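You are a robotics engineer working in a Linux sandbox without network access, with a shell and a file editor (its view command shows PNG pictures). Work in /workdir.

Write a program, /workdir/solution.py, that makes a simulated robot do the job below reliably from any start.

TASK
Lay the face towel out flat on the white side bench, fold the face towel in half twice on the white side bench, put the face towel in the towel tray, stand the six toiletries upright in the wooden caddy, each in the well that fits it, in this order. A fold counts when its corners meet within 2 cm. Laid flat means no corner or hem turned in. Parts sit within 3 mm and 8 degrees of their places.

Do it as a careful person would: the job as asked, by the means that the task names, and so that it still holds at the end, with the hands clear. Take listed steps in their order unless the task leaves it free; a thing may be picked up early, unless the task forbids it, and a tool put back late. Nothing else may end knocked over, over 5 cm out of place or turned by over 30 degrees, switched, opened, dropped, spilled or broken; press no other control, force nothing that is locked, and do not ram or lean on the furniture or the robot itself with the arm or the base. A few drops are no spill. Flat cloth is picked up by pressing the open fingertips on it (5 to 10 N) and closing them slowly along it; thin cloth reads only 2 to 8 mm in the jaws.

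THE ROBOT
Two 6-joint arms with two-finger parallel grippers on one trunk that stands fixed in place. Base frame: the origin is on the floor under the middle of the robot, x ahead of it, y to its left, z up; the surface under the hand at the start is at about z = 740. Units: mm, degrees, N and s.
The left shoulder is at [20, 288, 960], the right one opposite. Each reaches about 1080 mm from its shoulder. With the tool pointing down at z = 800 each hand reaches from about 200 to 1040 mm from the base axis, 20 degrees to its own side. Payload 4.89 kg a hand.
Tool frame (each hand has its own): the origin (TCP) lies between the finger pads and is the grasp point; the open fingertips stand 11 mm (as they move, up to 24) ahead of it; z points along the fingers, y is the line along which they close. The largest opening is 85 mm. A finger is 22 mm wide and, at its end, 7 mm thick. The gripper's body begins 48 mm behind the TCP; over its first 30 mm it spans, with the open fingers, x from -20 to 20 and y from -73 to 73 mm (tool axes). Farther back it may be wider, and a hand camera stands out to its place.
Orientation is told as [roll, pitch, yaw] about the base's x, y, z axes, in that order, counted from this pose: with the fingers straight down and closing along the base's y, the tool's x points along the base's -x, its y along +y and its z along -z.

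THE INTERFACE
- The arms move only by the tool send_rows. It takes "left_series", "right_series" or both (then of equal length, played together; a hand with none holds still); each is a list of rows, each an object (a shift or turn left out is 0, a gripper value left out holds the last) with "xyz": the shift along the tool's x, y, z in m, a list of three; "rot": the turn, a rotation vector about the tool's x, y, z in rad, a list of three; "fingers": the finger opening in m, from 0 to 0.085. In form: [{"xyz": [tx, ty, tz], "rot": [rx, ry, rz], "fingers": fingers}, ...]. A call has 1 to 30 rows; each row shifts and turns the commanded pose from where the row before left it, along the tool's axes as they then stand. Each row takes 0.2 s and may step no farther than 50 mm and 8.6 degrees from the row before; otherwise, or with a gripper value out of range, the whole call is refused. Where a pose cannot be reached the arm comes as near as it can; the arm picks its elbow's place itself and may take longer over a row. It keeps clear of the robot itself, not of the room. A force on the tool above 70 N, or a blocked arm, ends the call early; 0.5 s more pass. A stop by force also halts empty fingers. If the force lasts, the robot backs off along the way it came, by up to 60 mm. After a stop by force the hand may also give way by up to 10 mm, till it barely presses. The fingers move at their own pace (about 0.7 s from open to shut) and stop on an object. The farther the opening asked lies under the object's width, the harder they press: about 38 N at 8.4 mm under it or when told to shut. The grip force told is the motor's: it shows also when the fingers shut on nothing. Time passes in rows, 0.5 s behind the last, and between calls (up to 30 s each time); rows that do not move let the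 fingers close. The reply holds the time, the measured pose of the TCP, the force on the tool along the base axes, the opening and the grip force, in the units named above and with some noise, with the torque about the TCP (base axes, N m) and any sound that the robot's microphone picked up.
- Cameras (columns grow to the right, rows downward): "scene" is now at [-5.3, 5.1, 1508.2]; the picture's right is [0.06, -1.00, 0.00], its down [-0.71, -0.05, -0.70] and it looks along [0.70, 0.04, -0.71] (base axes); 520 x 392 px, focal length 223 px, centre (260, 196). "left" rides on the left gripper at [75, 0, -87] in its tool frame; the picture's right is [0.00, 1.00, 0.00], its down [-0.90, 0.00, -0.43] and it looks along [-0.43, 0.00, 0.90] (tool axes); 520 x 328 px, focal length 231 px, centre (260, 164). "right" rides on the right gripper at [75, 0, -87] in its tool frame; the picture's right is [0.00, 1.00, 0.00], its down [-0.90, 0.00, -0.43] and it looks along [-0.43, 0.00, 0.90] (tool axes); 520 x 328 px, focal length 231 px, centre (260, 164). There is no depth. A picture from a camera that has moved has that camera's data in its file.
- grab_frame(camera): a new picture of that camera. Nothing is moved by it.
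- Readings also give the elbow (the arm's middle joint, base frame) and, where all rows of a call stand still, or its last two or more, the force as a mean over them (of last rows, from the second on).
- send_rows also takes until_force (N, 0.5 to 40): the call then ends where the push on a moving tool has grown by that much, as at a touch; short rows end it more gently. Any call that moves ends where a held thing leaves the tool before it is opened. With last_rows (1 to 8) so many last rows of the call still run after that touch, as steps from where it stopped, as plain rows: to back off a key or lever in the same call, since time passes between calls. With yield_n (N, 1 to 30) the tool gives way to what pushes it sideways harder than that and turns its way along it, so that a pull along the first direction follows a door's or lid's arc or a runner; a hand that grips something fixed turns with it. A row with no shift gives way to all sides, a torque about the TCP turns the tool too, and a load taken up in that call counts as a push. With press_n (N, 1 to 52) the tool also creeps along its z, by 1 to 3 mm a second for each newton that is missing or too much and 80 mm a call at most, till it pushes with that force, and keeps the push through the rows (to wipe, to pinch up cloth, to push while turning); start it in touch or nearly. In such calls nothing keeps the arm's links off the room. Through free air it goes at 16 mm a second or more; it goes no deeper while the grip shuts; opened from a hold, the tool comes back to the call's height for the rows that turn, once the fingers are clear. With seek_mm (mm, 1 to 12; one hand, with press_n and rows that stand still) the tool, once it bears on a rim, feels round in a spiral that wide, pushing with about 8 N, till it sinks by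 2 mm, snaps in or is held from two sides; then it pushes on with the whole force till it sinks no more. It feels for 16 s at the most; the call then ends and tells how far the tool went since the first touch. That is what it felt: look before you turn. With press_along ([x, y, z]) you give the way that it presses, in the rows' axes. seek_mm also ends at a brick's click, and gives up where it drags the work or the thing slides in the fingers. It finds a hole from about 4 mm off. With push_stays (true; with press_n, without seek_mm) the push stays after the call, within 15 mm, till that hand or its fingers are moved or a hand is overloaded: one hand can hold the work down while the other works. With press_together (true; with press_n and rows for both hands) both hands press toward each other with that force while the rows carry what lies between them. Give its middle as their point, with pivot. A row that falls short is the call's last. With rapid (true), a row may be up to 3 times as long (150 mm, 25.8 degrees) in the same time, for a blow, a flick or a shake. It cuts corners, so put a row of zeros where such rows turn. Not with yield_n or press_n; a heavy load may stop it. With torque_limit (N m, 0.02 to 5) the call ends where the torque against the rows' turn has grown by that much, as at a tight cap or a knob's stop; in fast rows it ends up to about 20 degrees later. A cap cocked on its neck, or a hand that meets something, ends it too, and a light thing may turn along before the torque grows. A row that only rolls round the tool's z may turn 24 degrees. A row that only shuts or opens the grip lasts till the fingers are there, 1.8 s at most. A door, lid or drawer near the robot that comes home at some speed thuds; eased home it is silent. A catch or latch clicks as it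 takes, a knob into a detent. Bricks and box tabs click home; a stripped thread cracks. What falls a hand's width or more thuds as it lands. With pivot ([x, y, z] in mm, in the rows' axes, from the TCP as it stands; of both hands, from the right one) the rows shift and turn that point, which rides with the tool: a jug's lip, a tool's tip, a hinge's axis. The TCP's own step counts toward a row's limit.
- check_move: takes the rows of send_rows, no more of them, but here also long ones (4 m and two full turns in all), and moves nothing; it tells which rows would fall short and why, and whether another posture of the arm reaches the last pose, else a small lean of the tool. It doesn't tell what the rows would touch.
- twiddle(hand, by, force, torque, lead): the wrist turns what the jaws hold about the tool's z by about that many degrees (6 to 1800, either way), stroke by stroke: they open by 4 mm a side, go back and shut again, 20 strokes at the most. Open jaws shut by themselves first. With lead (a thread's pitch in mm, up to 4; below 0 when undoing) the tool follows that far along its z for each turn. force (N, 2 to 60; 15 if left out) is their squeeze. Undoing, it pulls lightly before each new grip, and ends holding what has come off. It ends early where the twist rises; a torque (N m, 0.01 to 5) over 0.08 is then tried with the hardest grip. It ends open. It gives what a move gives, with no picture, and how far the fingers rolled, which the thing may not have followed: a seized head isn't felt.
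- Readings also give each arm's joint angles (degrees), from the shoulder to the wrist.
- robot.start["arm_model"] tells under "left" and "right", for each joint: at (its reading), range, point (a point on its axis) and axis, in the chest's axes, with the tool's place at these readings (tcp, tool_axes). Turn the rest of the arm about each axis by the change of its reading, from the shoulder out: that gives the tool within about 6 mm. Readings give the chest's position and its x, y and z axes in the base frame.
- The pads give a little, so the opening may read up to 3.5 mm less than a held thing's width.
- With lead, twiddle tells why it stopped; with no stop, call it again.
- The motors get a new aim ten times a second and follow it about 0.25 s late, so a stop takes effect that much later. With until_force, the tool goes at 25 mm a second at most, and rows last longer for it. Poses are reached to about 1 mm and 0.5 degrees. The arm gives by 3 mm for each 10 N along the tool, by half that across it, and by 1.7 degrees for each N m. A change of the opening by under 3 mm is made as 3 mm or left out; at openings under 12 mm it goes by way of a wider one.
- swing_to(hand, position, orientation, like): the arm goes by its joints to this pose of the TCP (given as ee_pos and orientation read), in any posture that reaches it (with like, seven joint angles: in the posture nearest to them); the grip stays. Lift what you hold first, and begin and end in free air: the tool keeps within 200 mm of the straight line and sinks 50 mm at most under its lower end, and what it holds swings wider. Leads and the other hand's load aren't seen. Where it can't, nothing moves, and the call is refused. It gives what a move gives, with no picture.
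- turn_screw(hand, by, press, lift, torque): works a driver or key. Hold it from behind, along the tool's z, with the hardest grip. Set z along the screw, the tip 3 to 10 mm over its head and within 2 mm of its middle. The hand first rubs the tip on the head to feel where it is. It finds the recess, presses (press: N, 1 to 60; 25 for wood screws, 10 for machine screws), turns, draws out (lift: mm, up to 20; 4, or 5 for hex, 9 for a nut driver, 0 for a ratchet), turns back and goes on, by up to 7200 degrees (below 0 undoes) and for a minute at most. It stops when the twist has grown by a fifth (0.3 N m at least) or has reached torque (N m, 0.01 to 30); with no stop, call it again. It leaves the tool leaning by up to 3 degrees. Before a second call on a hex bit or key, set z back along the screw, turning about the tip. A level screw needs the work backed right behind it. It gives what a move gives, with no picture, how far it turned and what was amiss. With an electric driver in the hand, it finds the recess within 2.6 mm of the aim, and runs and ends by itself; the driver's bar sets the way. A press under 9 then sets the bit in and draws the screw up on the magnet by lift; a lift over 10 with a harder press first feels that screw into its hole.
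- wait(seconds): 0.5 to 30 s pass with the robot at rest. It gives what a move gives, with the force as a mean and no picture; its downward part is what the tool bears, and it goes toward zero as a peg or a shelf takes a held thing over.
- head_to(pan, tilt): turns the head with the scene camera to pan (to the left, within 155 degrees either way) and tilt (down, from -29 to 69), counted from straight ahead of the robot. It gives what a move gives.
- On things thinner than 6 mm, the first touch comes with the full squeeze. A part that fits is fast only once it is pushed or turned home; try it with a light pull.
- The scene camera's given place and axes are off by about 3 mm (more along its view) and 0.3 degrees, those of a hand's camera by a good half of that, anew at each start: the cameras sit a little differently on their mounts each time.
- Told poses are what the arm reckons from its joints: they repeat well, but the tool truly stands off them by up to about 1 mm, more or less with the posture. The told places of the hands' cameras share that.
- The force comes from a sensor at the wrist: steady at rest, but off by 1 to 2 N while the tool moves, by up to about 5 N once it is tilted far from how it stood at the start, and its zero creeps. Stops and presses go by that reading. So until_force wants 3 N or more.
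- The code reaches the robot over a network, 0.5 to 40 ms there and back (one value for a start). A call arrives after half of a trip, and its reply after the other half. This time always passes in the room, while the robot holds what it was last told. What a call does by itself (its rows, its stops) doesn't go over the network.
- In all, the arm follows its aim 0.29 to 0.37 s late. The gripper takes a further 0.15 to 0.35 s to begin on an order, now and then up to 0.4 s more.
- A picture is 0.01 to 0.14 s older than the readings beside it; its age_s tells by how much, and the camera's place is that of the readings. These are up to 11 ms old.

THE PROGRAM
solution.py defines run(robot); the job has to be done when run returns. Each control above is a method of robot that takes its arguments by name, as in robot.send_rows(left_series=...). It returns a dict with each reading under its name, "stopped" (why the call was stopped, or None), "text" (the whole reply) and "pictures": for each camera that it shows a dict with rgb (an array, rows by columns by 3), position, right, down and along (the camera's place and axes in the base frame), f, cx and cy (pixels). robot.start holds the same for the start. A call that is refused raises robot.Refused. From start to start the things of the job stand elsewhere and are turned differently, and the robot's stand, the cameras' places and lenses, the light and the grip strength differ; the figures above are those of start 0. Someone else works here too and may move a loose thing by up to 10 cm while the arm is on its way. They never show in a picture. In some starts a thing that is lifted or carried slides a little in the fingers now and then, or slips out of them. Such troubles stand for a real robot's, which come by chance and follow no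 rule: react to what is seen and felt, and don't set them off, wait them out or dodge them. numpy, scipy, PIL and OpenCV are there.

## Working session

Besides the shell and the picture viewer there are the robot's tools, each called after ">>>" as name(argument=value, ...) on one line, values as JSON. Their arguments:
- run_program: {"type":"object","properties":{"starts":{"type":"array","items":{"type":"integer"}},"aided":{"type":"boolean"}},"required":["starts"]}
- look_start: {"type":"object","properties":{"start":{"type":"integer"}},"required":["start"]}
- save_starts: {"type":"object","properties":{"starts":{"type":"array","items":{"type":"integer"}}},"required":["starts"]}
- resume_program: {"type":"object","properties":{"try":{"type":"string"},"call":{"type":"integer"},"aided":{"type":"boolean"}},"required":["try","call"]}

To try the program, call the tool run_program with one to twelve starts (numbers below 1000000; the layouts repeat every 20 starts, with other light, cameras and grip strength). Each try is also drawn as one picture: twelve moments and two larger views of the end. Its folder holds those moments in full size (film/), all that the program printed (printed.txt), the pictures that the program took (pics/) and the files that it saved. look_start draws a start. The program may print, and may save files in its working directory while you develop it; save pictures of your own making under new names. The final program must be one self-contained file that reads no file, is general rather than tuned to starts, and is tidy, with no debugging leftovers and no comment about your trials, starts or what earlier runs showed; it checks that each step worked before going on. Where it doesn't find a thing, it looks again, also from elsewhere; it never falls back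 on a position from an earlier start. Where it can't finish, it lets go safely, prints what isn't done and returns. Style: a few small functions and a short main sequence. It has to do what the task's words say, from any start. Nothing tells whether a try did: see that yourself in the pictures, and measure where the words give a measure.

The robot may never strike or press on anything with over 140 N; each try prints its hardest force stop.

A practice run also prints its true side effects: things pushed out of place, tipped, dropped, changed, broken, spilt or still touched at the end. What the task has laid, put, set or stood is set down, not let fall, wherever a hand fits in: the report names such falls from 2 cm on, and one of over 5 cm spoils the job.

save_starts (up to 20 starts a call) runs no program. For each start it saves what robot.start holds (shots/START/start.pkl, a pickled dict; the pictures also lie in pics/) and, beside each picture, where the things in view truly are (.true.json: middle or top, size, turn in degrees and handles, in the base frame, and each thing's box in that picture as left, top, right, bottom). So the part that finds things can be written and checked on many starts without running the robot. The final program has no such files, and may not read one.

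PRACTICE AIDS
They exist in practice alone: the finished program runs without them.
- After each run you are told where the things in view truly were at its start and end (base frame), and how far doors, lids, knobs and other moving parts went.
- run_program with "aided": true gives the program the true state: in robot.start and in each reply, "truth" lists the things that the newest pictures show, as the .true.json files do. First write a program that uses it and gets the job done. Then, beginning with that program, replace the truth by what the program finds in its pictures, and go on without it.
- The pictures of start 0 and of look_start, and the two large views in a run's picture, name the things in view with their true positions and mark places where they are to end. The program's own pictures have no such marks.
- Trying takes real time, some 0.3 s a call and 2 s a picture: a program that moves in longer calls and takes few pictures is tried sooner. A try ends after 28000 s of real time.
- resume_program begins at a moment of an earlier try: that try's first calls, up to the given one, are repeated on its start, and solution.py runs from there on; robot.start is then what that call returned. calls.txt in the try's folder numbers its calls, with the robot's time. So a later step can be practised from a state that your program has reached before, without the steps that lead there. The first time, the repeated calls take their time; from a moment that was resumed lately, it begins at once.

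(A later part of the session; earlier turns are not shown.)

```bash
cd /workdir; cat src/s4_towel.py
```

```text
# ---------------------------------------------------------------- seeing the towel

TOWEL = 315.0
SPACING = 2.0
# The outline's width and depth at each stage, and how far it may stray from straight sides.
SHAPES = {'flat': (TOWEL, TOWEL, 10), 'strip': (TOWEL + 6, TOWEL / 2, 10), 'stack': (TOWEL / 2 + 4, TOWEL / 2 + 4, 13)}

# The outline from above and from the side, the corners of the four straight sides that fit it,
# how far it strays from those, and whether the top is free of ridges and stray hems.
Sight = namedtuple('Sight', 'loop aslant corners stray smooth')


def outline(view, z=TOP + 5):
    """The towel's outline, anticlockwise in even steps, and whether all of it is in sight."""
    share = cv2.resize(view.towel(), None, fx=3, fy=3)
    patch = cv2.morphologyEx((share > 0.5).astype(np.uint8), cv2.MORPH_CLOSE, np.ones((9, 9)))
    contours = cv2.findContours(patch, cv2.RETR_EXTERNAL, cv2.CHAIN_APPROX_NONE)[0]
    contour = max(contours, key=cv2.contourArea, default=None)
    if contour is None or cv2.contourArea(contour) < 5000:
        return None, False
    pixels = (gaussian_filter1d(contour[:, 0].astype(float), 2, axis=0, mode='wrap') - 1) / 3
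    loop = view.ground(pixels, z)
    run = np.r_[0, np.cumsum(np.linalg.norm(np.diff(loop, axis=0), axis=1))]
    cut_off = sample(cv2.dilate(view.hidden, np.ones((5, 5))), (pixels + 0.02 * (pixels - view.middle))[None], 1) > 0
    return np.stack([np.interp(np.arange(0, run[-1], SPACING), run, c) for c in loop.T], 1), not cut_off.any()


def is_smooth(view, corners):
    """Whether the shade changes only gently between these corners, away from the rim."""
    scale = view.focal / (view.eye[2] - TOP)
    inside = view.paint(np.zeros_like(view.hidden), np.c_[corners, np.full(4, TOP + 5)])
    inner = cv2.distanceTransform(inside, cv2.DIST_L2, 5) > 22 * scale
    slope = scale * np.hypot(*np.gradient(cv2.GaussianBlur(view.tone[..., 2], (0, 0), 2 * scale)))
    return (slope[inner] > 0.018).sum() < 0.02 * inner.sum()


def overlook(hand, spot, height):
    """A pose in reach from which the spot lies in the middle of the hand camera's free view."""
    for pitch in range(10, -31, -4):
        pose = upright(spot, height, 0, pitch)
        eye, ray = np.array([[75, 0, -87], [-0.22, 0, 1]]) @ tool_axes(pose).T
        pose[:2] -= (eye + ray * (TOP - height - eye[2]) / ray[2])[:2]
        if reach_left(hand, pose) > 5:
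            break
    return pose


def see_towel(rig, near):
    """The towel's outline as the left hand sees it from above and the right hand from the side."""
    for height in (1090, 1090, 1130, 1170):
        left = overlook('left', near, height)
        rig.move({'left': [left], 'right': [overlook('right', [near[0], left[1] - 320], height)]}, width=85)
        rig.rest()
        above = rig.look('left')
        loop, whole = outline(above)
        trace('towel', whole, truth(rig))  #dbg
        centred = whole and gap(loop.mean(0), near) < 55
        near = rig.bench[:2] if loop is None else loop.mean(0)
        if centred:
            break
    if loop is None:
        raise Stuck('the towel is not on the bench')
    beside = rig.look('right')
    update(rig, [above, beside], MODELS, forget=False)
    aslant, (corners, stray) = outline(beside)[0], four_corners(loop)
    return Sight(loop, loop if aslant is None else aslant, corners, stray, is_smooth(above, corners))


def bends(loop, arm):
    """How far the outline turns outward at each of its points, between chords of this length."""
    count = int(arm / SPACING)
    return wrap(heading((np.roll(loop, -count, 0) - loop).T) - heading((loop - np.roll(loop, count, 0)).T))


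def tips(loop):
    """The indices of the outline's corners and tips."""
    bend = bends(loop, 10) + bends(loop, 24)
    return np.nonzero((bend == maximum_filter1d(bend, 21, mode='wrap')) & (bend > 85))[0]


def stretch_of(loop, first, last):
    return np.roll(loop, -first, 0)[:(last - first) % len(loop) + 1]


def sag(edge):
    """How far a stretch of outline strays from its chord."""
    along = unit(edge[-1] - edge[0])
    return abs((edge - edge[0]) @ [-along[1], along[0]]).max()


def four_corners(loop):
    """The corners of the four straight sides that fit the outline, and how far the outline strays from them."""
    box = cv2.boxPoints(cv2.minAreaRect(loop.astype(np.float32)))
    marks = sorted(int(np.argmin(np.linalg.norm(loop - corner, axis=1))) for corner in box)
    lines = []
    for first, last in zip(marks, np.roll(marks, -1)):
        side = stretch_of(loop, first, last)
        if len(side) < 20:
            return box, np.inf
        lines.append(cv2.fitLine(side[6:-6].astype(np.float32), cv2.DIST_HUBER, 0, 0.01, 0.01)[:, 0])
    corners = np.array([a[2:] + a[:2] * np.linalg.solve(np.c_[a[:2], -b[:2]] + 1e-9, b[2:] - a[2:])[0]
                        for a, b in zip(np.roll(lines, 1, 0), lines)], np.float32)
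    return corners.astype(float), max(abs(cv2.pointPolygonTest(corners, tuple(point), True)) for point in loop)


def sides(corners):
    return np.linalg.norm(np.roll(corners, -1, 0) - corners, axis=1)


def side_facing(corners, way):
    """The corners in anticlockwise order, beginning with the two ends of the side that faces this way."""
    middles = (corners + np.roll(corners, -1, 0)) / 2
    return np.roll(corners, -int(np.argmax(middles @ way)), 0)


def shape_of(rig, sight):
    """Whether the towel lies neatly, as 'flat', 'strip', 'stack' or 'stowed' in the tray; else None."""
    lengths, tray = sides(side_facing(sight.corners, [1, 0])).reshape(2, 2), rig.things['tray']
    inside = abs((sight.loop - tray[:2]) @ turn(tray)[:2, :2]).max(1) < MODELS['tray'].size[0] / 2 - 4
    trace('shape', lengths.ravel(), sight.stray, inside.mean(), sight.smooth)  #dbg
    for shape, (*size, stray) in SHAPES.items():
        sized = abs(lengths - size).max() < 12 and abs(lengths.mean(0) - size).max() < 6.5
        if sized and sight.smooth and sight.stray < stray:
            return 'stowed' if shape == 'stack' and inside.all() else None if inside.any() else shape
    return None


# ---------------------------------------------------------------- handling cloth

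# point: on the cloth's edge; along: the way the edge runs toward the other hand; inward: into the cloth.
Edge = namedtuple('Edge', 'point along inward')
# depth: how far inside the edge the inner finger presses; tilt: the most that the tool leans to bring the outer
# finger down to the bench; least: what the jaws read with all these layers in them.
Pinch = namedtuple('Pinch', 'layers opening depth force tilt least')
HEM = Pinch(1, 44, 32, 6, 3, 1.5)
DOUBLE = Pinch(2, 48, 38, 6, 20, 6.2)
STACK = Pinch(4, 44, 30, 10, 27, 6)
TOP_LAYER = Pinch(1, 38, 52, 6, 0, 1.5)


def firmer(pinch, misses):
    """The pinch with more cloth under it and more force, after it has missed."""
    more = min(misses, 2)
    return pinch._replace(opening=pinch.opening + 6 * more, depth=pinch.depth + 6 * more,
                          force=min(pinch.force + 1.5 * more, 10))


def crossing(corners, share, skew=0.0):
    """The edge at this share of the first side, and the distance from it to the opposite side."""
    point = corners[0] + share * (corners[1] - corners[0])
    across = corners[3] + (share + skew) * (corners[2] - corners[3]) - point
    inward = unit(across)
    return Edge(point, np.array([inward[1], -inward[0]]), inward), np.linalg.norm(across)


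def pinch_pose(hand, edge, yaw, pinch, z=TOP + 3, width=None):
    """The pose with the inner fingertip on the cloth at z, tilted so that the outer one comes down to the bench."""
    width = width or pinch.opening
    tilt = min(np.arcsin(2.5 * pinch.layers / (width + 7)), np.radians(pinch.tilt))
    middle = edge.point + edge.inward * (pinch.depth - width / 2 * np.cos(tilt))
    homeward = edge.along * np.sign(edge.along @ (SHOULDER[hand][:2] - middle))
    return tips_at(hand, middle, z - width / 2 * np.sin(tilt), yaw, -np.degrees(tilt) * edge.inward, width,
                   10 * homeward + 2.5 * edge.inward)


def cloth_yaws(rig, hand, edge, pinch, later=lambda yaw: []):
    """Both yaws of the tool that can pinch an edge, each with its room there and at later poses, as (room, yaw)."""
    points = hand_points(pinch.opening)
    return [(min(15, *(ease(rig, hand, pose, points) for pose in [pinch_pose(hand, edge, yaw, pinch), *later(yaw)]))
             - abs(yaw + 45) / 100, yaw) for yaw in wrap(heading(edge.along) + np.array([0, 180]))]


def cloth_yaw(rig, hand, edge, pinch):
    return max(cloth_yaws(rig, hand, edge, pinch))[1]


def holds(rig, hand, pinch):
    return pinch.least < rig.width(hand) < 30


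def edge_shift(view, edge, layers):
    """How far inside its expected place the towel's edge is seen, or None."""
    across = np.arange(-30, 25, 0.5)
    spots = edge.point + across[:, None] * edge.inward + np.arange(-8, 9, 2)[:, None, None] * edge.along
    pixels = view.pixels(np.dstack([spots, np.full(spots.shape[:2], TOP + 5.5 * layers)]))
    begins = np.argmax(sample(view.towel(), pixels) > 0.5, axis=1)
    clear = sample(view.hidden, pixels, 1)[np.arange(len(begins)), begins - 5] == 0
    found = across[begins[(begins > 5) & clear]]
    trace('edge', len(found), len(found) and np.median(found))  #dbg
    return np.median(found) if len(found) > 3 else None


def pinch_edge(rig, hand, edge, yaw, pinch, thickness):
    """Looks where the edge is, presses the fingertips on the cloth and closes them slowly along it."""
    if not travel(rig, hand, pinch_pose(hand, edge, yaw, pinch, TOP + 70), pinch.opening):
        return False
    rig.rest()
    shift = edge_shift(rig.look(hand), edge, pinch.layers)
    if shift is None:
        return False
    edge = edge._replace(point=edge.point + shift * edge.inward)
    widths = np.linspace(pinch.opening, 4 * pinch.layers, 9)
    poses = [pinch_pose(hand, edge, yaw, pinch, TOP + thickness, width) for width in widths]
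    if not rig.move({hand: [shifted(poses[0], up=15), poses[0]]}, step=20):
        return False
    closing = [{**rows_between(a, b, 1)[0], 'fingers': width / 1000}
               for a, b, width in zip(poses, poses[1:], widths[1:])]
    rig.send({hand: [{}] * (3 + thickness // 2) + closing
              + [{'fingers': 0, 'xyz': [0.001, 0, 0]}, {'xyz': [-0.001, 0, 0]}, {}]}, press_n=pinch.force)
    trace('pinched', hand, rig.width(hand), rig.pose(hand), rig.force(hand), rig.now['stopped'])  #dbg
    return holds(rig, hand, pinch)


def pinch_both(rig, edges, yaws, pinch, thickness):
    """Pinches the nearer edge, leans that hand out of the way, and pinches the other."""
    first, second = sorted(HANDS, key=lambda hand: edges[hand].point[0])
    rig.move({hand: [tips_at(hand, edges[hand].point + [0, 230 * SIDE[hand]], 910, yaws[hand])] for hand in HANDS})
    if not pinch_edge(rig, first, edges[first], yaws[first], pinch, thickness):
        return False
    if gap(edges[first].point, edges[second].point) < 260:
        away = unit(unit(edges[first].point - edges[second].point) + [0, 0.5 * SIDE[first]])
        rig.move({first: [leaned(shifted(rig.pose(first), 10 * away, 5), 25 * away)]})
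    return pinch_edge(rig, second, edges[second], yaws[second], pinch, thickness)


def opening_rows(rig, hand, opening, way):
    """Rows that open the jaws slowly while the tool goes this way with one finger, so that the other stays put."""
    widths = np.linspace(min(rig.width(hand), opening), opening, 6)
    step = way @ tool_axes(rig.pose(hand)) * (widths[1] - widths[0]) / 2000
    return [{'fingers': width / 1000, 'xyz': step.tolist()} for width in widths[1:]]


def let_go(rig, hands, onward, opening=50):
    """Pins the cloth with the trailing finger and opens the leading one, so that the edge unrolls forward."""
    rig.send({hand: [{}] * 3 + opening_rows(rig, hand, opening, np.r_[onward, 0]) + [{}] * 2 for hand in hands},
             press_n=3)
    rig.move({hand: [shifted(rig.pose(hand), up=up) for up in (25, 120)] for hand in hands}, step=25)


# ---------------------------------------------------------------- the tray

def see_tray(rig):
    for _ in range(2):
        rig.move({'left': [overlook('left', rig.things['tray'], 990)]}, width=85)
        rig.rest()
        pose = find(rig, [rig.look('left')], 'tray')
        if pose is not None:
            rig.things['tray'] = pose
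            return pose
        survey(rig, ['tray'], forget=False)
    raise Stuck('the tray is not to be found')


def slide_tray(rig, goal):
    """Slides the tray along the bench by its near rim until it is seen at the goal."""
    def rim(pose, yaw):
        return tips_at('left', pose[:2] - 110.5 * toward(yaw), TOP + 12, yaw - 90)

    for _ in range(4):
        tray = see_tray(rig)
        yaw, twist = wrap(tray[5], 90), wrap(goal[5] - tray[5], 90)
        trace('tray', tray, goal)  #dbg
        if gap(tray, goal) < 8 and abs(twist) < 3:
            return
        start = rim(tray, yaw)
        if travel(rig, 'left', shifted(start, up=25), 22) and rig.move({'left': [start]}, step=5, until_force=6):
            rig.grip(['left'], 0)
            if rig.width('left') > 1 and rig.move({'left': [rim(goal, yaw + twist)]}, step=15, until_force=15):
                rig.things['tray'] = goal
            rig.grip(['left'], 16)
        rig.move({'left': [shifted(rig.pose('left'), up=80)]})
    raise Stuck('the tray does not slide')


def tray_spot(rig, end):
    """A place for the tray at the bench's left end: at the back (1), out of the way, or at the front (-1)."""
    return upright(placed([end * (BENCH[0] / 2 - 125), BENCH[1] / 2 - 102, 0], rig.bench), yaw=rig.bench[5])


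# ---------------------------------------------------------------- laying it flat

def free_place(rig):
    """The middle of the clearest place at the bench's front for the flat towel and the hands around it."""
    middles = np.linspace(-250, 300, 276)
    rooms = 30 - abs(middles) / 100
    for name, pose in rig.things.items():
        rim = placed(oblong(*MODELS[name].size[:2], 0, 1), pose)
        rim = (np.linspace(rim, np.roll(rim, 1, 0), 30).reshape(-1, 3) - rig.bench[:3]) @ turn(rig.bench)
        aside = abs(rim[:, 1] - middles[:, None]) - TOWEL / 2 - (55 if name in TOILETRIES else 25)
        rooms = np.minimum(rooms, np.maximum(aside, rim[:, 0] + BENCH[0] / 2 - TOWEL - 60).min(1))
    for hand in HANDS:
        far = [placed([TOWEL - BENCH[0] / 2, middle + TOWEL / 2 * SIDE[hand], 0], rig.bench) for middle in middles]
        rooms = np.minimum(rooms, [reach_left(hand, upright(xy, TOP + 30)) + 10 for xy in far])
    trace('place', rooms.max(), middles[rooms.argmax()])  #dbg
    return placed([(TOWEL - BENCH[0]) / 2 + 12, middles[rooms.argmax()], 0], rig.bench)[:2]


def edge_at(loop, index, way):
    """The edge that leaves a tip of the outline forward (1) or backward (-1)."""
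    along = unit(loop[(index + 20 * way) % len(loop)] - loop[(index + 2 * way) % len(loop)])
    return Edge(loop[(index + 7 * way) % len(loop)], along, way * np.array([-along[1], along[0]]))


def tip_pairs(loop, aslant):
    """Pairs of tips to lift the towel by, with their promise: low, sharp ones with a hem between rank first."""
    fine, coarse = bends(loop, 8), bends(loop, 24)
    worth = {}
    for k in tips(loop):
        parallax = np.linalg.norm(aslant - loop[k], axis=1).min()
        worth[k] = min(fine[k] / 55, 1) * min(coarse[k] / 85, 1) / (1 + (parallax / 20) ** 2)
    for first, last in itertools.permutations(worth, 2):
        between, length = stretch_of(loop, first, last), gap(loop[first], loop[last])
        if len(between) <= len(loop) / 2 and length > 140:
            hem = np.exp(-(sag(between) / 25) ** 2 - ((length - TOWEL) / 40) ** 2)
            promise = (worth[first] + worth[last]) * (2 * hem + (1 if length < TOWEL + 20 else 0.5))
            promise -= between[:, 0].mean() / 1000
            yield promise, (edge_at(loop, first, 1), edge_at(loop, last, -1))


def straightening(edges, hand):
    """The turn of a hand that brings its edge in line with the other hand, and both across the bench."""
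    chord = heading(edges['right'].point - edges['left'].point)
    return wrap(-90 - chord) + wrap(chord + 90 - 90 * SIDE[hand] - heading(edges[hand].along))


def between_hands(edges, yaws):
    """The room between the two grippers, cameras and all, while the towel hangs from them."""
    widths = [(hand_points(10) @ tool_axes(upright((0, 0), yaw=yaws[hand] + straightening(edges, hand)))[1]
               * -SIDE[hand]).max() for hand in HANDS]
    return gap(edges['left'].point, edges['right'].point) - 12 - sum(widths)


def plan_lift(rig, pair, place):
    """Shares two edges between the hands and chooses their yaws, as (room, edges, yaws)."""
    options = []
    ends = {hand: place + [TOWEL / 2 - 28, (TOWEL / 2 - 15) * SIDE[hand]] for hand in HANDS}
    for edges in (dict(zip(HANDS, pair)), dict(zip(HANDS, pair[::-1]))):
        across = unit(edges['left'].point - edges['right'].point)[1]
        for choice in itertools.product(*(cloth_yaws(rig, hand, edges[hand], HEM, lambda yaw: [
                tips_at(hand, ends[hand], TOP + 10, yaw + straightening(edges, hand))]) for hand in HANDS)):
            rooms, yaws = [room for room, _ in choice], {hand: yaw for hand, (_, yaw) in zip(HANDS, choice)}
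            room = min(*rooms, between_hands(edges, yaws))
            if across > -0.6:
                options.append((room + 5 * across + sum(rooms) / 100, room, edges, yaws))
    trace('pair', *max(options, key=lambda option: option[0])[1::2])  #dbg
    return max(options, key=lambda option: option[0])[1:]


def hang_out(rig, edges, yaws, place):
    """Lifts the towel, turns it to hang across the bench and pulls its top edge straight."""
    start = {hand: rig.pose(hand) for hand in HANDS}
    chord = start['left'][:2] - start['right'][:2]
    middle, half = start['right'][:2] + chord / 2, np.linalg.norm(chord) / 2
    ways = {hand: [shifted(start[hand], up=60)] for hand in HANDS}
    for hand, share in itertools.product(HANDS, (0.25, 0.5, 0.75, 1)):
        spoke = toward(heading(chord) + share * wrap(90 - heading(chord)))
        xy = middle + share * (place - [60, 0] - middle) + SIDE[hand] * (half - 4) * spoke
        ways[hand].append(np.r_[xy, np.interp(share, (0, 0.5, 1), (830, 1040, 1095)), (1 - share) * start[hand][3:5],
                                yaws[hand] + share * straightening(edges, hand)])
    if rig.move(ways) and all(holds(rig, hand, HEM) for hand in HANDS):
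        rig.rest()
        rig.move({hand: [shifted(ways[hand][-1], [0, (TOWEL / 2 - half + 4) * SIDE[hand]])] for hand in HANDS},
                 step=5, until_force=4)
        trace('stretched', gap(rig.pose('left'), rig.pose('right')), rig.force('left'), rig.force('right'), rig.width('left'), rig.width('right'))  #dbg


def draw_over_edge(rig, place):
    """Lowers the hanging towel in front of the bench and draws it up over the edge; if it slips, just lays it down."""
    front, end = rig.bench[0] - BENCH[0] / 2, place[0] + TOWEL / 2 - 28
    half = gap(rig.pose('left'), rig.pose('right')) / 2 - 2
    path = [(front - 55, 1060), (front - 55, 790), (front + 145, 772), (end - 15, 770), (end, TOP + 10)]
    ways = {hand: [tips_at(hand, (x, place[1] + half * SIDE[hand]), z, rig.pose(hand)[5]) for x, z in path]
            for hand in HANDS}
    if not (all(holds(rig, hand, HEM) for hand in HANDS) and rig.move(ways)):
        rig.move({hand: way[-2:] for hand, way in ways.items()})


def spread(rig, sight, misses):
    """Hangs the towel out by two of its tips and lays it down again; tells whether it got hold of them."""
    if gap(rig.things['tray'], tray_spot(rig, 1)) > 15:
        slide_tray(rig, tray_spot(rig, 1))
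    place = free_place(rig)
    plans = [(promise, *plan_lift(rig, pair, place)) for promise, pair in tip_pairs(sight.loop, sight.aslant)]
    plans = sorted((plan for plan in plans if plan[1] > -3), key=lambda plan: -plan[0] - min(plan[1] - 5, 0) / 5)
    if not plans:
        return False
    edges, yaws = plans[misses // 2 % len(plans)][2:]
    taken = pinch_both(rig, edges, yaws, firmer(HEM, misses % 2 * 2), 21)
    if taken:
        hang_out(rig, edges, yaws, place)
        draw_over_edge(rig, place)
    let_go(rig, HANDS, [1, 0])
    return taken


def shake_out(rig, sight, misses):
    """Lifts the towel by a corner of its top layer, so that its folds fall open, and lays it along the front."""
    edge = edge_at(sight.loop, int(np.argmax(sight.loop @ toward(145 + 90 * (misses // 3)))), 1)
    pinch = firmer(TOP_LAYER, misses % 3)
    yaw = cloth_yaw(rig, 'left', edge, pinch)
    park(rig, 'right')
    taken = pinch_edge(rig, 'left', edge, yaw, pinch, 28)
    if taken:
        front = placed([100 - BENCH[0] / 2, 0, 0], rig.bench)[:2]
        way = [(edge.point, 900), (front, 1170), (front + [0, 40], 960), (front + [0, 230], TOP + 15)]
        rig.move({'left': [tips_at('left', xy, z, yaw) for xy, z in way]}, step=35)
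    let_go(rig, ['left'], -edge.inward)
    return taken


def lay_flat(rig, sight, folded):
    """Spreads the towel until it is seen flat in its place; shakes it out if it is folded or will not spread."""
    rounds = misses = 0
    for _ in range(24):
        taken = (shake_out if folded else spread)(rig, sight, misses)
        sight = see_towel(rig, sight.loop.mean(0))
        trace('stage', shape_of(rig, sight), 0)  #dbg
        if shape_of(rig, sight) == 'flat' and gap(sight.corners.mean(0), free_place(rig)) < 25:
            return sight
        rounds, misses = (rounds + 1, 0) if taken else (rounds, misses + 1)
        if taken if folded else rounds > 4 or misses > 3:
            folded, rounds, misses = not folded, 0, 0
    raise Stuck('the towel does not come to lie flat')
```

```bash
cd /workdir; cat src/s3_things.py src/s5_fold.py
```

```text
# ---------------------------------------------------------------- the rigid things

# size: length, width, height; symmetry: the turn after which it looks the same (0: round);
# parts: convex bodies with their colours; well: its place in the caddy.
Model = namedtuple('Model', 'size symmetry parts well', defaults=[None])

TOILETRIES = {
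    'mask jar': Model((48, 48, 36), 0, [('mint', lathe((22.6, 0), (24, 1.8), (24, 26.3))),
                                        ('white', lathe((24, 26.3), (24, 35.8)))], (-62, -27)),
    'face soap': Model((50, 22, 38), 180, [('lilac', block(49.8, 21.8, 38, 1.6, 1.2))], (6, -27)),
    'balm stick': Model((29, 29, 54), 0, [('yellow', lathe((13.9, 0), (14.5, 2), (14.5, 35.3))),
                                          ('white', lathe((14.5, 35.3), (14.5, 53.5)))], (72, -27)),
    'face oil': Model((28, 28, 75), 90, [('amber', block(27.2, 27.2, 47, 3, 2.4)),
                                         ('gold', lathe((8.6, 47), (8.6, 56))),
                                         ('black', lathe((5.6, 56), (5.6, 70.5), (2.6, 75)))], (-2, 31)),
    'mask brush': Model((22, 22, 78), 0, [('black', lathe((9.6, 0), (10.6, 0.8), (10.6, 44.4))),
                                          ('gold', lathe((10.8, 44.4), (10.8, 54.5))),
                                          ('tan', lathe((9.5, 54.5), (12.4, 62), (12.5, 70), (10.4, 75), (4, 78)))],
                        (66, 31)),
    'toner bottle': Model((36, 36, 84), 0, [('blue', lathe((16.7, 0), (18, 1), (18, 58.1), (11.3, 66))),
                                            ('white', lathe((11, 67.7), (11, 83)))], (-68, 31)),
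}
WELL_RIMS = {name: (None, (oblong(*np.add(m.size[:2], 1.9), 22) if m.symmetry else ring(m.size[0] / 2 + 1, 22))
                    + [*m.well, 0]) for name, m in TOILETRIES.items()}
MODELS = {**TOILETRIES,
          'caddy': Model((200, 118, 22), 360, [('wood', block(200, 118, 22)), *WELL_RIMS.values()]),
          'tray': Model((225, 225, 22), 90, [('pink', np.vstack([oblong(218, 218, 0, 18), oblong(224, 224, 8, 21),
                                                                 oblong(224, 224, 22, 21)]))])}


def body(name, pose):
    return placed(np.vstack([shape for _, shape in MODELS[name].parts]), pose)


def shown(view, name, pose):
    """The share of a thing's outlines that is neither hidden nor outside the picture."""
    points = np.vstack([shape[np.linspace(0, len(shape) - 1, 16).astype(int)] for _, shape in MODELS[name].parts])
    return 1 - sample(view.hidden, view.pixels(placed(points, pose))[None], 1).mean()


def over(pose, size, xy):
    """Whether a point lies over the oblong of this size at this pose."""
    return (abs((xy[:2] - pose[:2]) @ turn(pose)[:2, :2]) < np.divide(size[:2], 2)).all()


def lies(pose):
    return abs(pose[3:5]).max() > 45


@functools.lru_cache(None)
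def extent(name, roll, pitch):
    """The low and the high corner of the box around a thing that is tipped like this."""
    points = body(name, np.array([0, 0, 0, roll, pitch, 0]))
    return points.min(0), points.max(0)


def settle(view, name, pose, spans=(4, 3, 2, 2)):
    """Fits a thing near this pose; gives the pose and how well it explains the picture."""
    model = MODELS[name]
    free = [0, 1] + [5] * bool(model.symmetry or lies(pose)) + [2] * (name not in TOILETRIES and not view.calibrated)
    fitted, agreed = fit([view], model.parts, pose, free, spans)
    if abs(fitted[2] - pose[2]) > 10 or (name == 'caddy' and agreed < 0.68):
        return pose, 0.0
    score = agreed * match(view, model.parts, fitted, 1)[1]
    if name == 'face soap' and pose[3] and shown(view, name, fitted) > 0.9:
        fitted = by_print(view, fitted)
    return np.r_[view.ground(view.pixels(fitted[:3]), pose[2]), pose[2], fitted[3:]], score


def by_print(view, pose):
    """The pose of the soap as it lies flat, turned end for end if its print, which sits high, shows that."""
    face = np.stack(np.meshgrid(np.arange(-20, 20, 0.5), [11], np.arange(3, 35.1, 0.5)), -1)[0]
    shade = sample(view.tone[..., 2], view.pixels(placed(face, pose)))
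    ink = (cv2.morphologyEx(shade, cv2.MORPH_BLACKHAT, np.ones((11, 11))) > 0.12) * (shade > -1.5)
    if ink.mean() > 0.05 and np.percentile(face[ink][:, 2], [10, 90]).mean() < 18:
        return np.r_[placed([0, 0, 38], pose), pose[3:5], pose[5] + 180]
    return pose


def support(rig, view, name, pixel):
    """The height of what a thing seen at this pixel rests on: the bench or, for a toiletry, perhaps the caddy."""
    size = MODELS['caddy'].size
    raised = name in TOILETRIES and 'caddy' in rig.things and over(
        rig.things['caddy'], size, view.ground(pixel, TOP + size[2] + MODELS[name].size[1] / 2))
    return TOP + size[2] * raised


def candidates(rig, view, name, tip):
    """Rough poses of a thing that rests with this roll and pitch, one for each patch of its colours on the bench."""
    model = MODELS[name]
    yaws = range(0, 360 if any(tip) else min(model.symmetry, 180) or 1, 10)
    for colour, shape in model.parts:
        if colour in (None, 'white', 'gold'):
            continue
        found = (view.mask(colour) & view.on_bench).astype(np.uint8)
        _, _, stats, middles = cv2.connectedComponentsWithStats(found)
        for k in np.argsort(-stats[1:, 4])[:4] + 1:
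            z = support(rig, view, name, middles[k]) - extent(name, *tip)[0][2]
            poses = [np.array([0, 0, z, *tip, yaw]) for yaw in yaws]
            xy = view.ground(middles[k], placed(shape.mean(0), poses[0])[2])
            area = stats[k, 4] * (np.linalg.norm(view.eye - [*xy, TOP]) / view.focal) ** 2
            if 0.1 < area / (model.size[0] * model.size[1]) < 8:
                span = int(max(stats[k, 2:4]) / 3) + 4
                pose, score = max((match(view, model.parts, shifted(p, xy - placed(shape.mean(0), p)[:2]), span)
                                   for p in poses), key=lambda option: option[1])
                if score > 0.3:
                    yield from (pose + [0, 0, 0, 0, 0, yaw] for yaw in range(0, model.symmetry or 1, 180))


def find(rig, views, name):
    """The pose of a thing in these pictures, or None; a toiletry that is not where it was may have tipped over."""
    known = rig.things.get(name)
    options = [] if known is None else [(*settle(view, name, known), view) for view in views]
    tips, least = [(0, 0)], 0.33
    if name in TOILETRIES and (known is None or any(shown(view, name, known) > 0.8 for view in views)):
        tips += [(0, 90)] + [(90, 0)] * (MODELS[name].symmetry == 180)
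    elif name in TOILETRIES:
        least = 0.55
    if max((option[1] for option in options), default=0) < 0.45:
        spans = (4, 3, 2, 2) if name in TOILETRIES else (14, 10, 7, 4, 3, 2, 2)
        options += [(*settle(view, name, pose, spans), view)
                    for view in views for tip in tips for pose in candidates(rig, view, name, tip)]
    options = [(score - gap(pose, view.eye) / 1000, pose) for pose, score, view in options
               if score > least and over(rig.bench, BENCH, pose)
               and shown(view, name, pose) > (0.8 if name in TOILETRIES else 0.4)]
    trace('find', name, max(options, key=lambda option: option[0], default=(0, None)))  #dbg
    return max(options, key=lambda option: option[0], default=(0, None))[1]


def find_bench(views, near):
    """Looks for the bench's front and side edges around a place that is on it."""
    xs, ys = near[0] + np.arange(-500, 400, 4.0), near[1] + np.arange(-800, 800, 4.0)
    grid = np.stack(np.meshgrid(xs, ys, [TOP], indexing='ij'), -1)[:, :, 0]
    shade = sum(sample(view.mask('white') - 0.5 * (view.hidden == 0), view.pixels(grid)) for view in views)
    depth, length = BENCH[0] // 4, BENCH[1] // 4
    stencil = np.pad(np.pad(np.zeros((depth - 26, length - 12)), 6, constant_values=1), 6, constant_values=-1)[:-12]
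    where = cv2.minMaxLoc(cv2.matchTemplate(shade, stencil.astype(np.float32), cv2.TM_CCORR))[3]
    rough = upright((xs[where[1] + 6] + BENCH[0] / 2 - 2, ys[where[0] + 6] + BENCH[1] / 2 - 2))
    return fit(views, [(None, oblong(*BENCH, 0))], rough, spans=(7, 4, 3, 2, 2))[0]


def update(rig, views, names, forget=True):
    """Renews the places of things from pictures, and forgets those that are no longer there."""
    for name in names:
        known = rig.things.get(name)
        pose = find(rig, views, name)
        if pose is not None:
            rig.things[name] = pose
        elif forget and known is not None and any(shown(view, name, known) > 0.97 for view in views):
            del rig.things[name]


def lookout(rig, hand, along, across):
    """A high pose from which the hand's camera looks down on a part of the bench."""
    return within_reach(hand, upright(placed([along - 70, across, 0], rig.bench), 1080, 0, 10))


def survey(rig, names, forget=True):
    """Looks over the bench, from ever new places until all these things are known."""
    spots = [((0, 160), (0, -300)), ((60, 330), (60, -160)), ((-70, 100), (-70, -430)), ((110, 230), (110, -360))]
    for left, right in spots:
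        rig.move({'left': [lookout(rig, 'left', *left)], 'right': [lookout(rig, 'right', *right)]}, width=85)
        update(rig, [rig.look(hand) for hand in HANDS], names, forget)
        if all(name in rig.things for name in names):
            return True
    return False


def glimpse_towel(rig):
    """The towel's rough place, as the head's camera sees it."""
    for pan in (None, 0, 20, -20):
        if pan is not None:
            rig.move({hand: [upright((450, 450 * SIDE[hand]), 1100)] for hand in HANDS})
            rig.now = rig.robot.head_to(pan=pan, tilt=45)
        view = rig.look('scene')
        rows, columns = np.nonzero(cv2.erode(view.mask('teal').astype(np.uint8), np.ones((3, 3))))
        if len(rows) > 100:
            return view.ground([np.median(columns), np.median(rows)], TOP + 20)
    raise Stuck('the towel is nowhere to be seen')


def locate_bench(rig):
    """Looks down on the front of the bench that the towel lies on, until two looks agree on its place."""
    near, before = glimpse_towel(rig), None
    rig.bench = upright(near + [50, 0])
    for _ in range(5):
        rig.move({'left': [lookout(rig, 'left', -70, 200)], 'right': [lookout(rig, 'right', -70, -300)]}, width=85)
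        rig.bench = find_bench([rig.look(hand) for hand in HANDS], near)
        trace('bench', rig.bench)  #dbg
        if before is not None and gap(before, rig.bench) < 12:
            return
        before = rig.bench
    raise Stuck('the edges of the bench cannot be made out')


# ---------------------------------------------------------------- keeping clear

# The room left under a carried thing, in case it slides down in the fingers.
SLIDE = 30.0


def clearance(rig, points, leave_out=()):
    """The least distance from these points to the things, the wall and the basket beside the bench."""
    local = (points - rig.bench[:3]) @ turn(rig.bench)
    gaps = [BENCH[0] / 2 - local[:, 0], np.maximum(local[:, 1] + BENCH[1] / 2 + 20, local[:, 2] - 135)]
    for name, pose in rig.things.items():
        if name not in leave_out:
            low, high = extent(name, *pose[3:5])
            local = (points - pose[:3]) @ turn(upright(pose, yaw=pose[5]))
            aside = (np.maximum(low - local, local - high)[:, :2].max(1) if MODELS[name].symmetry or lies(pose)
                     else np.hypot(local[:, 0], local[:, 1]) - MODELS[name].size[0] / 2 - 2)
            above = local[:, 2] - high[2]
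            gaps.append(np.maximum(aside, above if name in TOILETRIES else 3 * above))
    return min(g.min() for g in gaps)


def ease(rig, hand, pose, points, leave_out=()):
    """How much room there is at a pose, both to obstacles and to the end of the arm's reach."""
    wrist = wrist_points(hand, pose)
    return min(clearance(rig, np.vstack([points @ tool_axes(pose).T + pose[:3], wrist]), leave_out),
               wrist[:, 2].min() - TOP, reach_left(hand, pose) + 5)


def travel(rig, hand, goal, width=None, load=None):
    """Takes a hand up, across and down to a goal, by the lowest route that keeps it and its load clear."""
    start, best = rig.pose(hand), (-np.inf, None)
    points = hand_points(max(rig.width(hand), width or 0))
    for pull, level in itertools.product((0, 60, 130, 200), (860, 885, 910, 935, 0)):
        ends = [shifted(p, up=max(level - p[2], 0)) for p in (start, goal)]
        inner = [shifted(p, pull * unit(SHOULDER[hand][:2] - p[:2])) for p in ends]
        way = [ends[0], *inner, ends[1]] if pull else ends
        steps = [p for a, b in zip(way, way[1:]) for p in np.linspace(a, b, int(np.linalg.norm(a - b) / 12) + 2)]
        room = min(ease(rig, hand, p, points) for p in steps)
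        if load is not None:
            room = min(room, *(clearance(rig, load @ tool_axes(p).T + p[:3] - [0, 0, SLIDE]) for p in steps))
        if room > best[0] + 1:
            best = room, way
        if room >= 8:
            break
    way = [p for p, before in zip([*best[1], goal], [start, *best[1]]) if abs(p - before).max() > 0.5] or [goal]
    trace('travel', best[0], len(way))  #dbg
    return rig.move({hand: way}, 45 if load is None else 25, width)


def park(rig, hand):
    pose = upright((500, 470 * SIDE[hand]), 1050)
    if gap(rig.pose(hand), pose) > 10:
        rig.move({hand: [pose]})


def calibrate(rig, hand, name):
    """Finds where a hand's camera really sits, by looking at the tray or the caddy from three sides."""
    local = (rig.things[name][:3] - rig.bench[:3]) @ turn(rig.bench)
    spot = placed([min(local[0], BENCH[0] / 2 - 110), local[1], 0], rig.bench)
    slopes, places = [], []
    for yaw in (-75, 0, 75):
        travel(rig, hand, within_reach(hand, upright(spot, 900 if name == 'caddy' else 950, yaw), 15), 85)
        rig.rest()
        view = rig.look(hand)
        found = find(rig, [view], name)
        if found is None:
            return False
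        slopes.append(np.c_[-tool_axes(rig.pose(hand)), np.eye(3)[:, :2]])
        places.append(fit([view], MODELS[name].parts, found, (0, 1, 2, 5))[0][:3] - [0, 0, TOP])
    slopes, places = np.vstack(slopes), np.concatenate(places)
    answer = np.linalg.lstsq(slopes, places, rcond=None)[0]
    trace('calibrate', hand, answer, slopes @ answer - places)  #dbg
    if abs(slopes @ answer - places).max() > 1.5:
        return False
    rig.lens_offset[hand] = rig.lens_offset.get(hand, 0) + answer[:3]
    rig.things[name] = upright(answer[3:], yaw=found[5])
    return True


# ---------------------------------------------------------------- folding

# How far past the opposite edge a fold of one or two layers is laid, since it draws back when let go.
OVERSHOOT = {1: 12, 2: 8}


def slip_out(rig, onward, pinch):
    """Opens leaning jaws, lifts the upper finger off the cloth and draws the lower one out from under it."""
    rig.grip(onward, 14 + 5 * pinch.layers)
    rig.send({hand: opening_rows(rig, hand, 50, unit([*-way, 1])) for hand, way in onward.items()})
    rig.move({hand: [shifted(rig.pose(hand), (pinch.depth + 15) * way)] for hand, way in onward.items()}, step=8)
    rig.move({hand: [leaned(shifted(rig.pose(hand), 15 * way, 110), -25 * way)] for hand, way in onward.items()})


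def fold_over(rig, crossings, yaws, pinch):
    """Carries pinched edges over in an arc, lays them by sight on the edges opposite and slips out."""
    def at(hand, run, height, lean):
        edge = crossings[hand][0]
        return tips_at(hand, edge.point + run * edge.inward, TOP + height, yaws[hand], lean * edge.inward)

    ends = {hand: length - pinch.depth + OVERSHOOT[pinch.layers] for hand, (_, length) in crossings.items()}
    arc = [(0.17, 45, 0), (0.33, 103, 10), (0.54, 123, 25), (0.75, 88, 38), (0.9, 45, 45)]
    rig.move({hand: [at(hand, share * ends[hand], *rest) for share, *rest in arc] for hand in ends}, step=30)
    rig.rest()
    for hand, (edge, length) in crossings.items():
        opposite = Edge(edge.point + length * edge.inward, edge.along, -edge.inward)
        ends[hand] -= edge_shift(rig.look(hand), opposite, pinch.layers) or 0
    low = 11 + 9 * pinch.layers
    rig.move({hand: [at(hand, ends[hand], low, 45)] for hand in ends}, step=10)
    rig.look('scene'); trace('before', truth(rig), {h: at(h, ends[h], low, 45)[:3] + 24 * tool_axes(rig.pose(h))[:, 2] for h in ends}, [rig.width(h) for h in ends])  #dbg
    slip_out(rig, {hand: edge.inward for hand, (edge, _) in crossings.items()}, pinch)


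def fold_toward_front(rig, corners, misses):
    """Lays the far hem on the near one, a little to the left, as that layer is the inner one in the next fold."""
    corners, pinch = side_facing(corners, [1, 0]), firmer(HEM, misses)
    crossings = {'left': crossing(corners, 0.95, 0.02), 'right': crossing(corners, 0.05, 0.02)}
    edges = {hand: edge for hand, (edge, _) in crossings.items()}
    yaws = {hand: cloth_yaw(rig, hand, edges[hand], pinch) for hand in HANDS}
    taken = pinch_both(rig, edges, yaws, pinch, 9)
    if taken:
        fold_over(rig, crossings, yaws, pinch)
    else:
        let_go(rig, HANDS, -edges['left'].inward)
    return taken


def fold_toward_left(rig, corners, misses):
    """Lays the strip's right end on its left end, a little to the back, as turning the towel shears it forward."""
    (edge, length), pinch = crossing(side_facing(corners, [0, -1]), 0.48, 0.014), firmer(DOUBLE, misses)
    yaw = cloth_yaw(rig, 'left', edge, pinch)
    park(rig, 'right')
    taken = pinch_edge(rig, 'left', edge, yaw, pinch, 15)
    if taken:
        fold_over(rig, {'left': (edge, length)}, {'left': yaw}, pinch)
    else:
        let_go(rig, ['left'], -edge.inward)
    return taken


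def turn_round(rig, corners, misses):
    """Slides the folded towel round under the open fingertips, till its last crease faces the tray's front place."""
    yaw = heading(crossing(side_facing(corners, [0, -1]), 0.5)[0].inward) - 180
    start = tips_at('left', corners.mean(0), TOP + 24, wrap(yaw), width=85)
    park(rig, 'right')
    if not (travel(rig, 'left', shifted(start, up=36), 85) and rig.move({'left': [start]}, step=15)):
        return False
    rig.send({'left': [{}] * 7}, press_n=6 + 2 * misses)
    goal, z = tray_spot(rig, -1)[:2] - [0, 234], rig.pose('left')[2]
    turned = rig.move({'left': [upright(goal, z, -90), upright(goal, z, 90)]}, step=15, press_n=6 + 2 * misses)
    rig.move({'left': [shifted(rig.pose('left'), up=80)]})
    return turned


def draw_into_tray(rig, corners, misses):
    """Sets the tray beside the folded towel and draws the towel in by the crease that holds all its layers."""
    (edge, length), pinch = crossing(side_facing(corners, [0, 1]), 0.5), firmer(STACK, misses)
    onward = -edge.inward
    park(rig, 'right')
    slide_tray(rig, tray_spot(rig, -1))
    yaw = cloth_yaw(rig, 'left', edge, pinch)
    taken = pinch_edge(rig, 'left', edge, yaw, pinch, 26)
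    if taken:
        start = edge.point - (pinch.depth - 5) * onward
        end = rig.things['tray'][:2] + (length / 2 - pinch.depth + 12) * onward
        way = [(start + 10 * onward, 28), (start + 50 * onward, 55),
               (end - 70 * onward, 50), (end - 15 * onward, 38), (end, 20)]
        rig.move({'left': [tips_at('left', xy, TOP + z, yaw) for xy, z in way]}, step=15)
    let_go(rig, ['left'], onward, pinch.opening - 10)
    return taken


def fold_and_stow(rig, sight):
    """Goes through the steps from the flat towel on, as long as it is seen to have the shape that it should."""
    shape = 'flat'
    for step, result in ((fold_toward_front, 'strip'), (fold_toward_left, 'stack'), (turn_round, 'stack'),
                         (draw_into_tray, 'stowed')):
        for misses in range(3):
            taken = step(rig, sight.corners, misses)
            sight = see_towel(rig, sight.loop.mean(0))
            before, shape = shape, shape_of(rig, sight)
            trace('stage', shape, step.__name__, taken)  #dbg
            if taken or shape != before:
                break
        if not taken or shape != result:
            break
    return sight, taken and shape


def put_towel_away(rig):
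    """Lays the towel flat, folds it and puts it in the tray; begins anew whenever a step has come out badly."""
    home = rig.things['tray']
    slide_tray(rig, tray_spot(rig, 1))
    sight = see_towel(rig, rig.bench[:2])
    for attempt in range(8):
        sight = lay_flat(rig, sight, attempt > 0 and shape_of(rig, sight) != 'flat')
        sight, shape = fold_and_stow(rig, sight)
        if shape == 'stowed':
            slide_tray(rig, home)
            sight = see_towel(rig, home[:2])
            trace('stage', shape_of(rig, sight), 'home')  #dbg
            if shape_of(rig, sight) == 'stowed':
                return
    raise Stuck('the towel is not folded in the tray')
```

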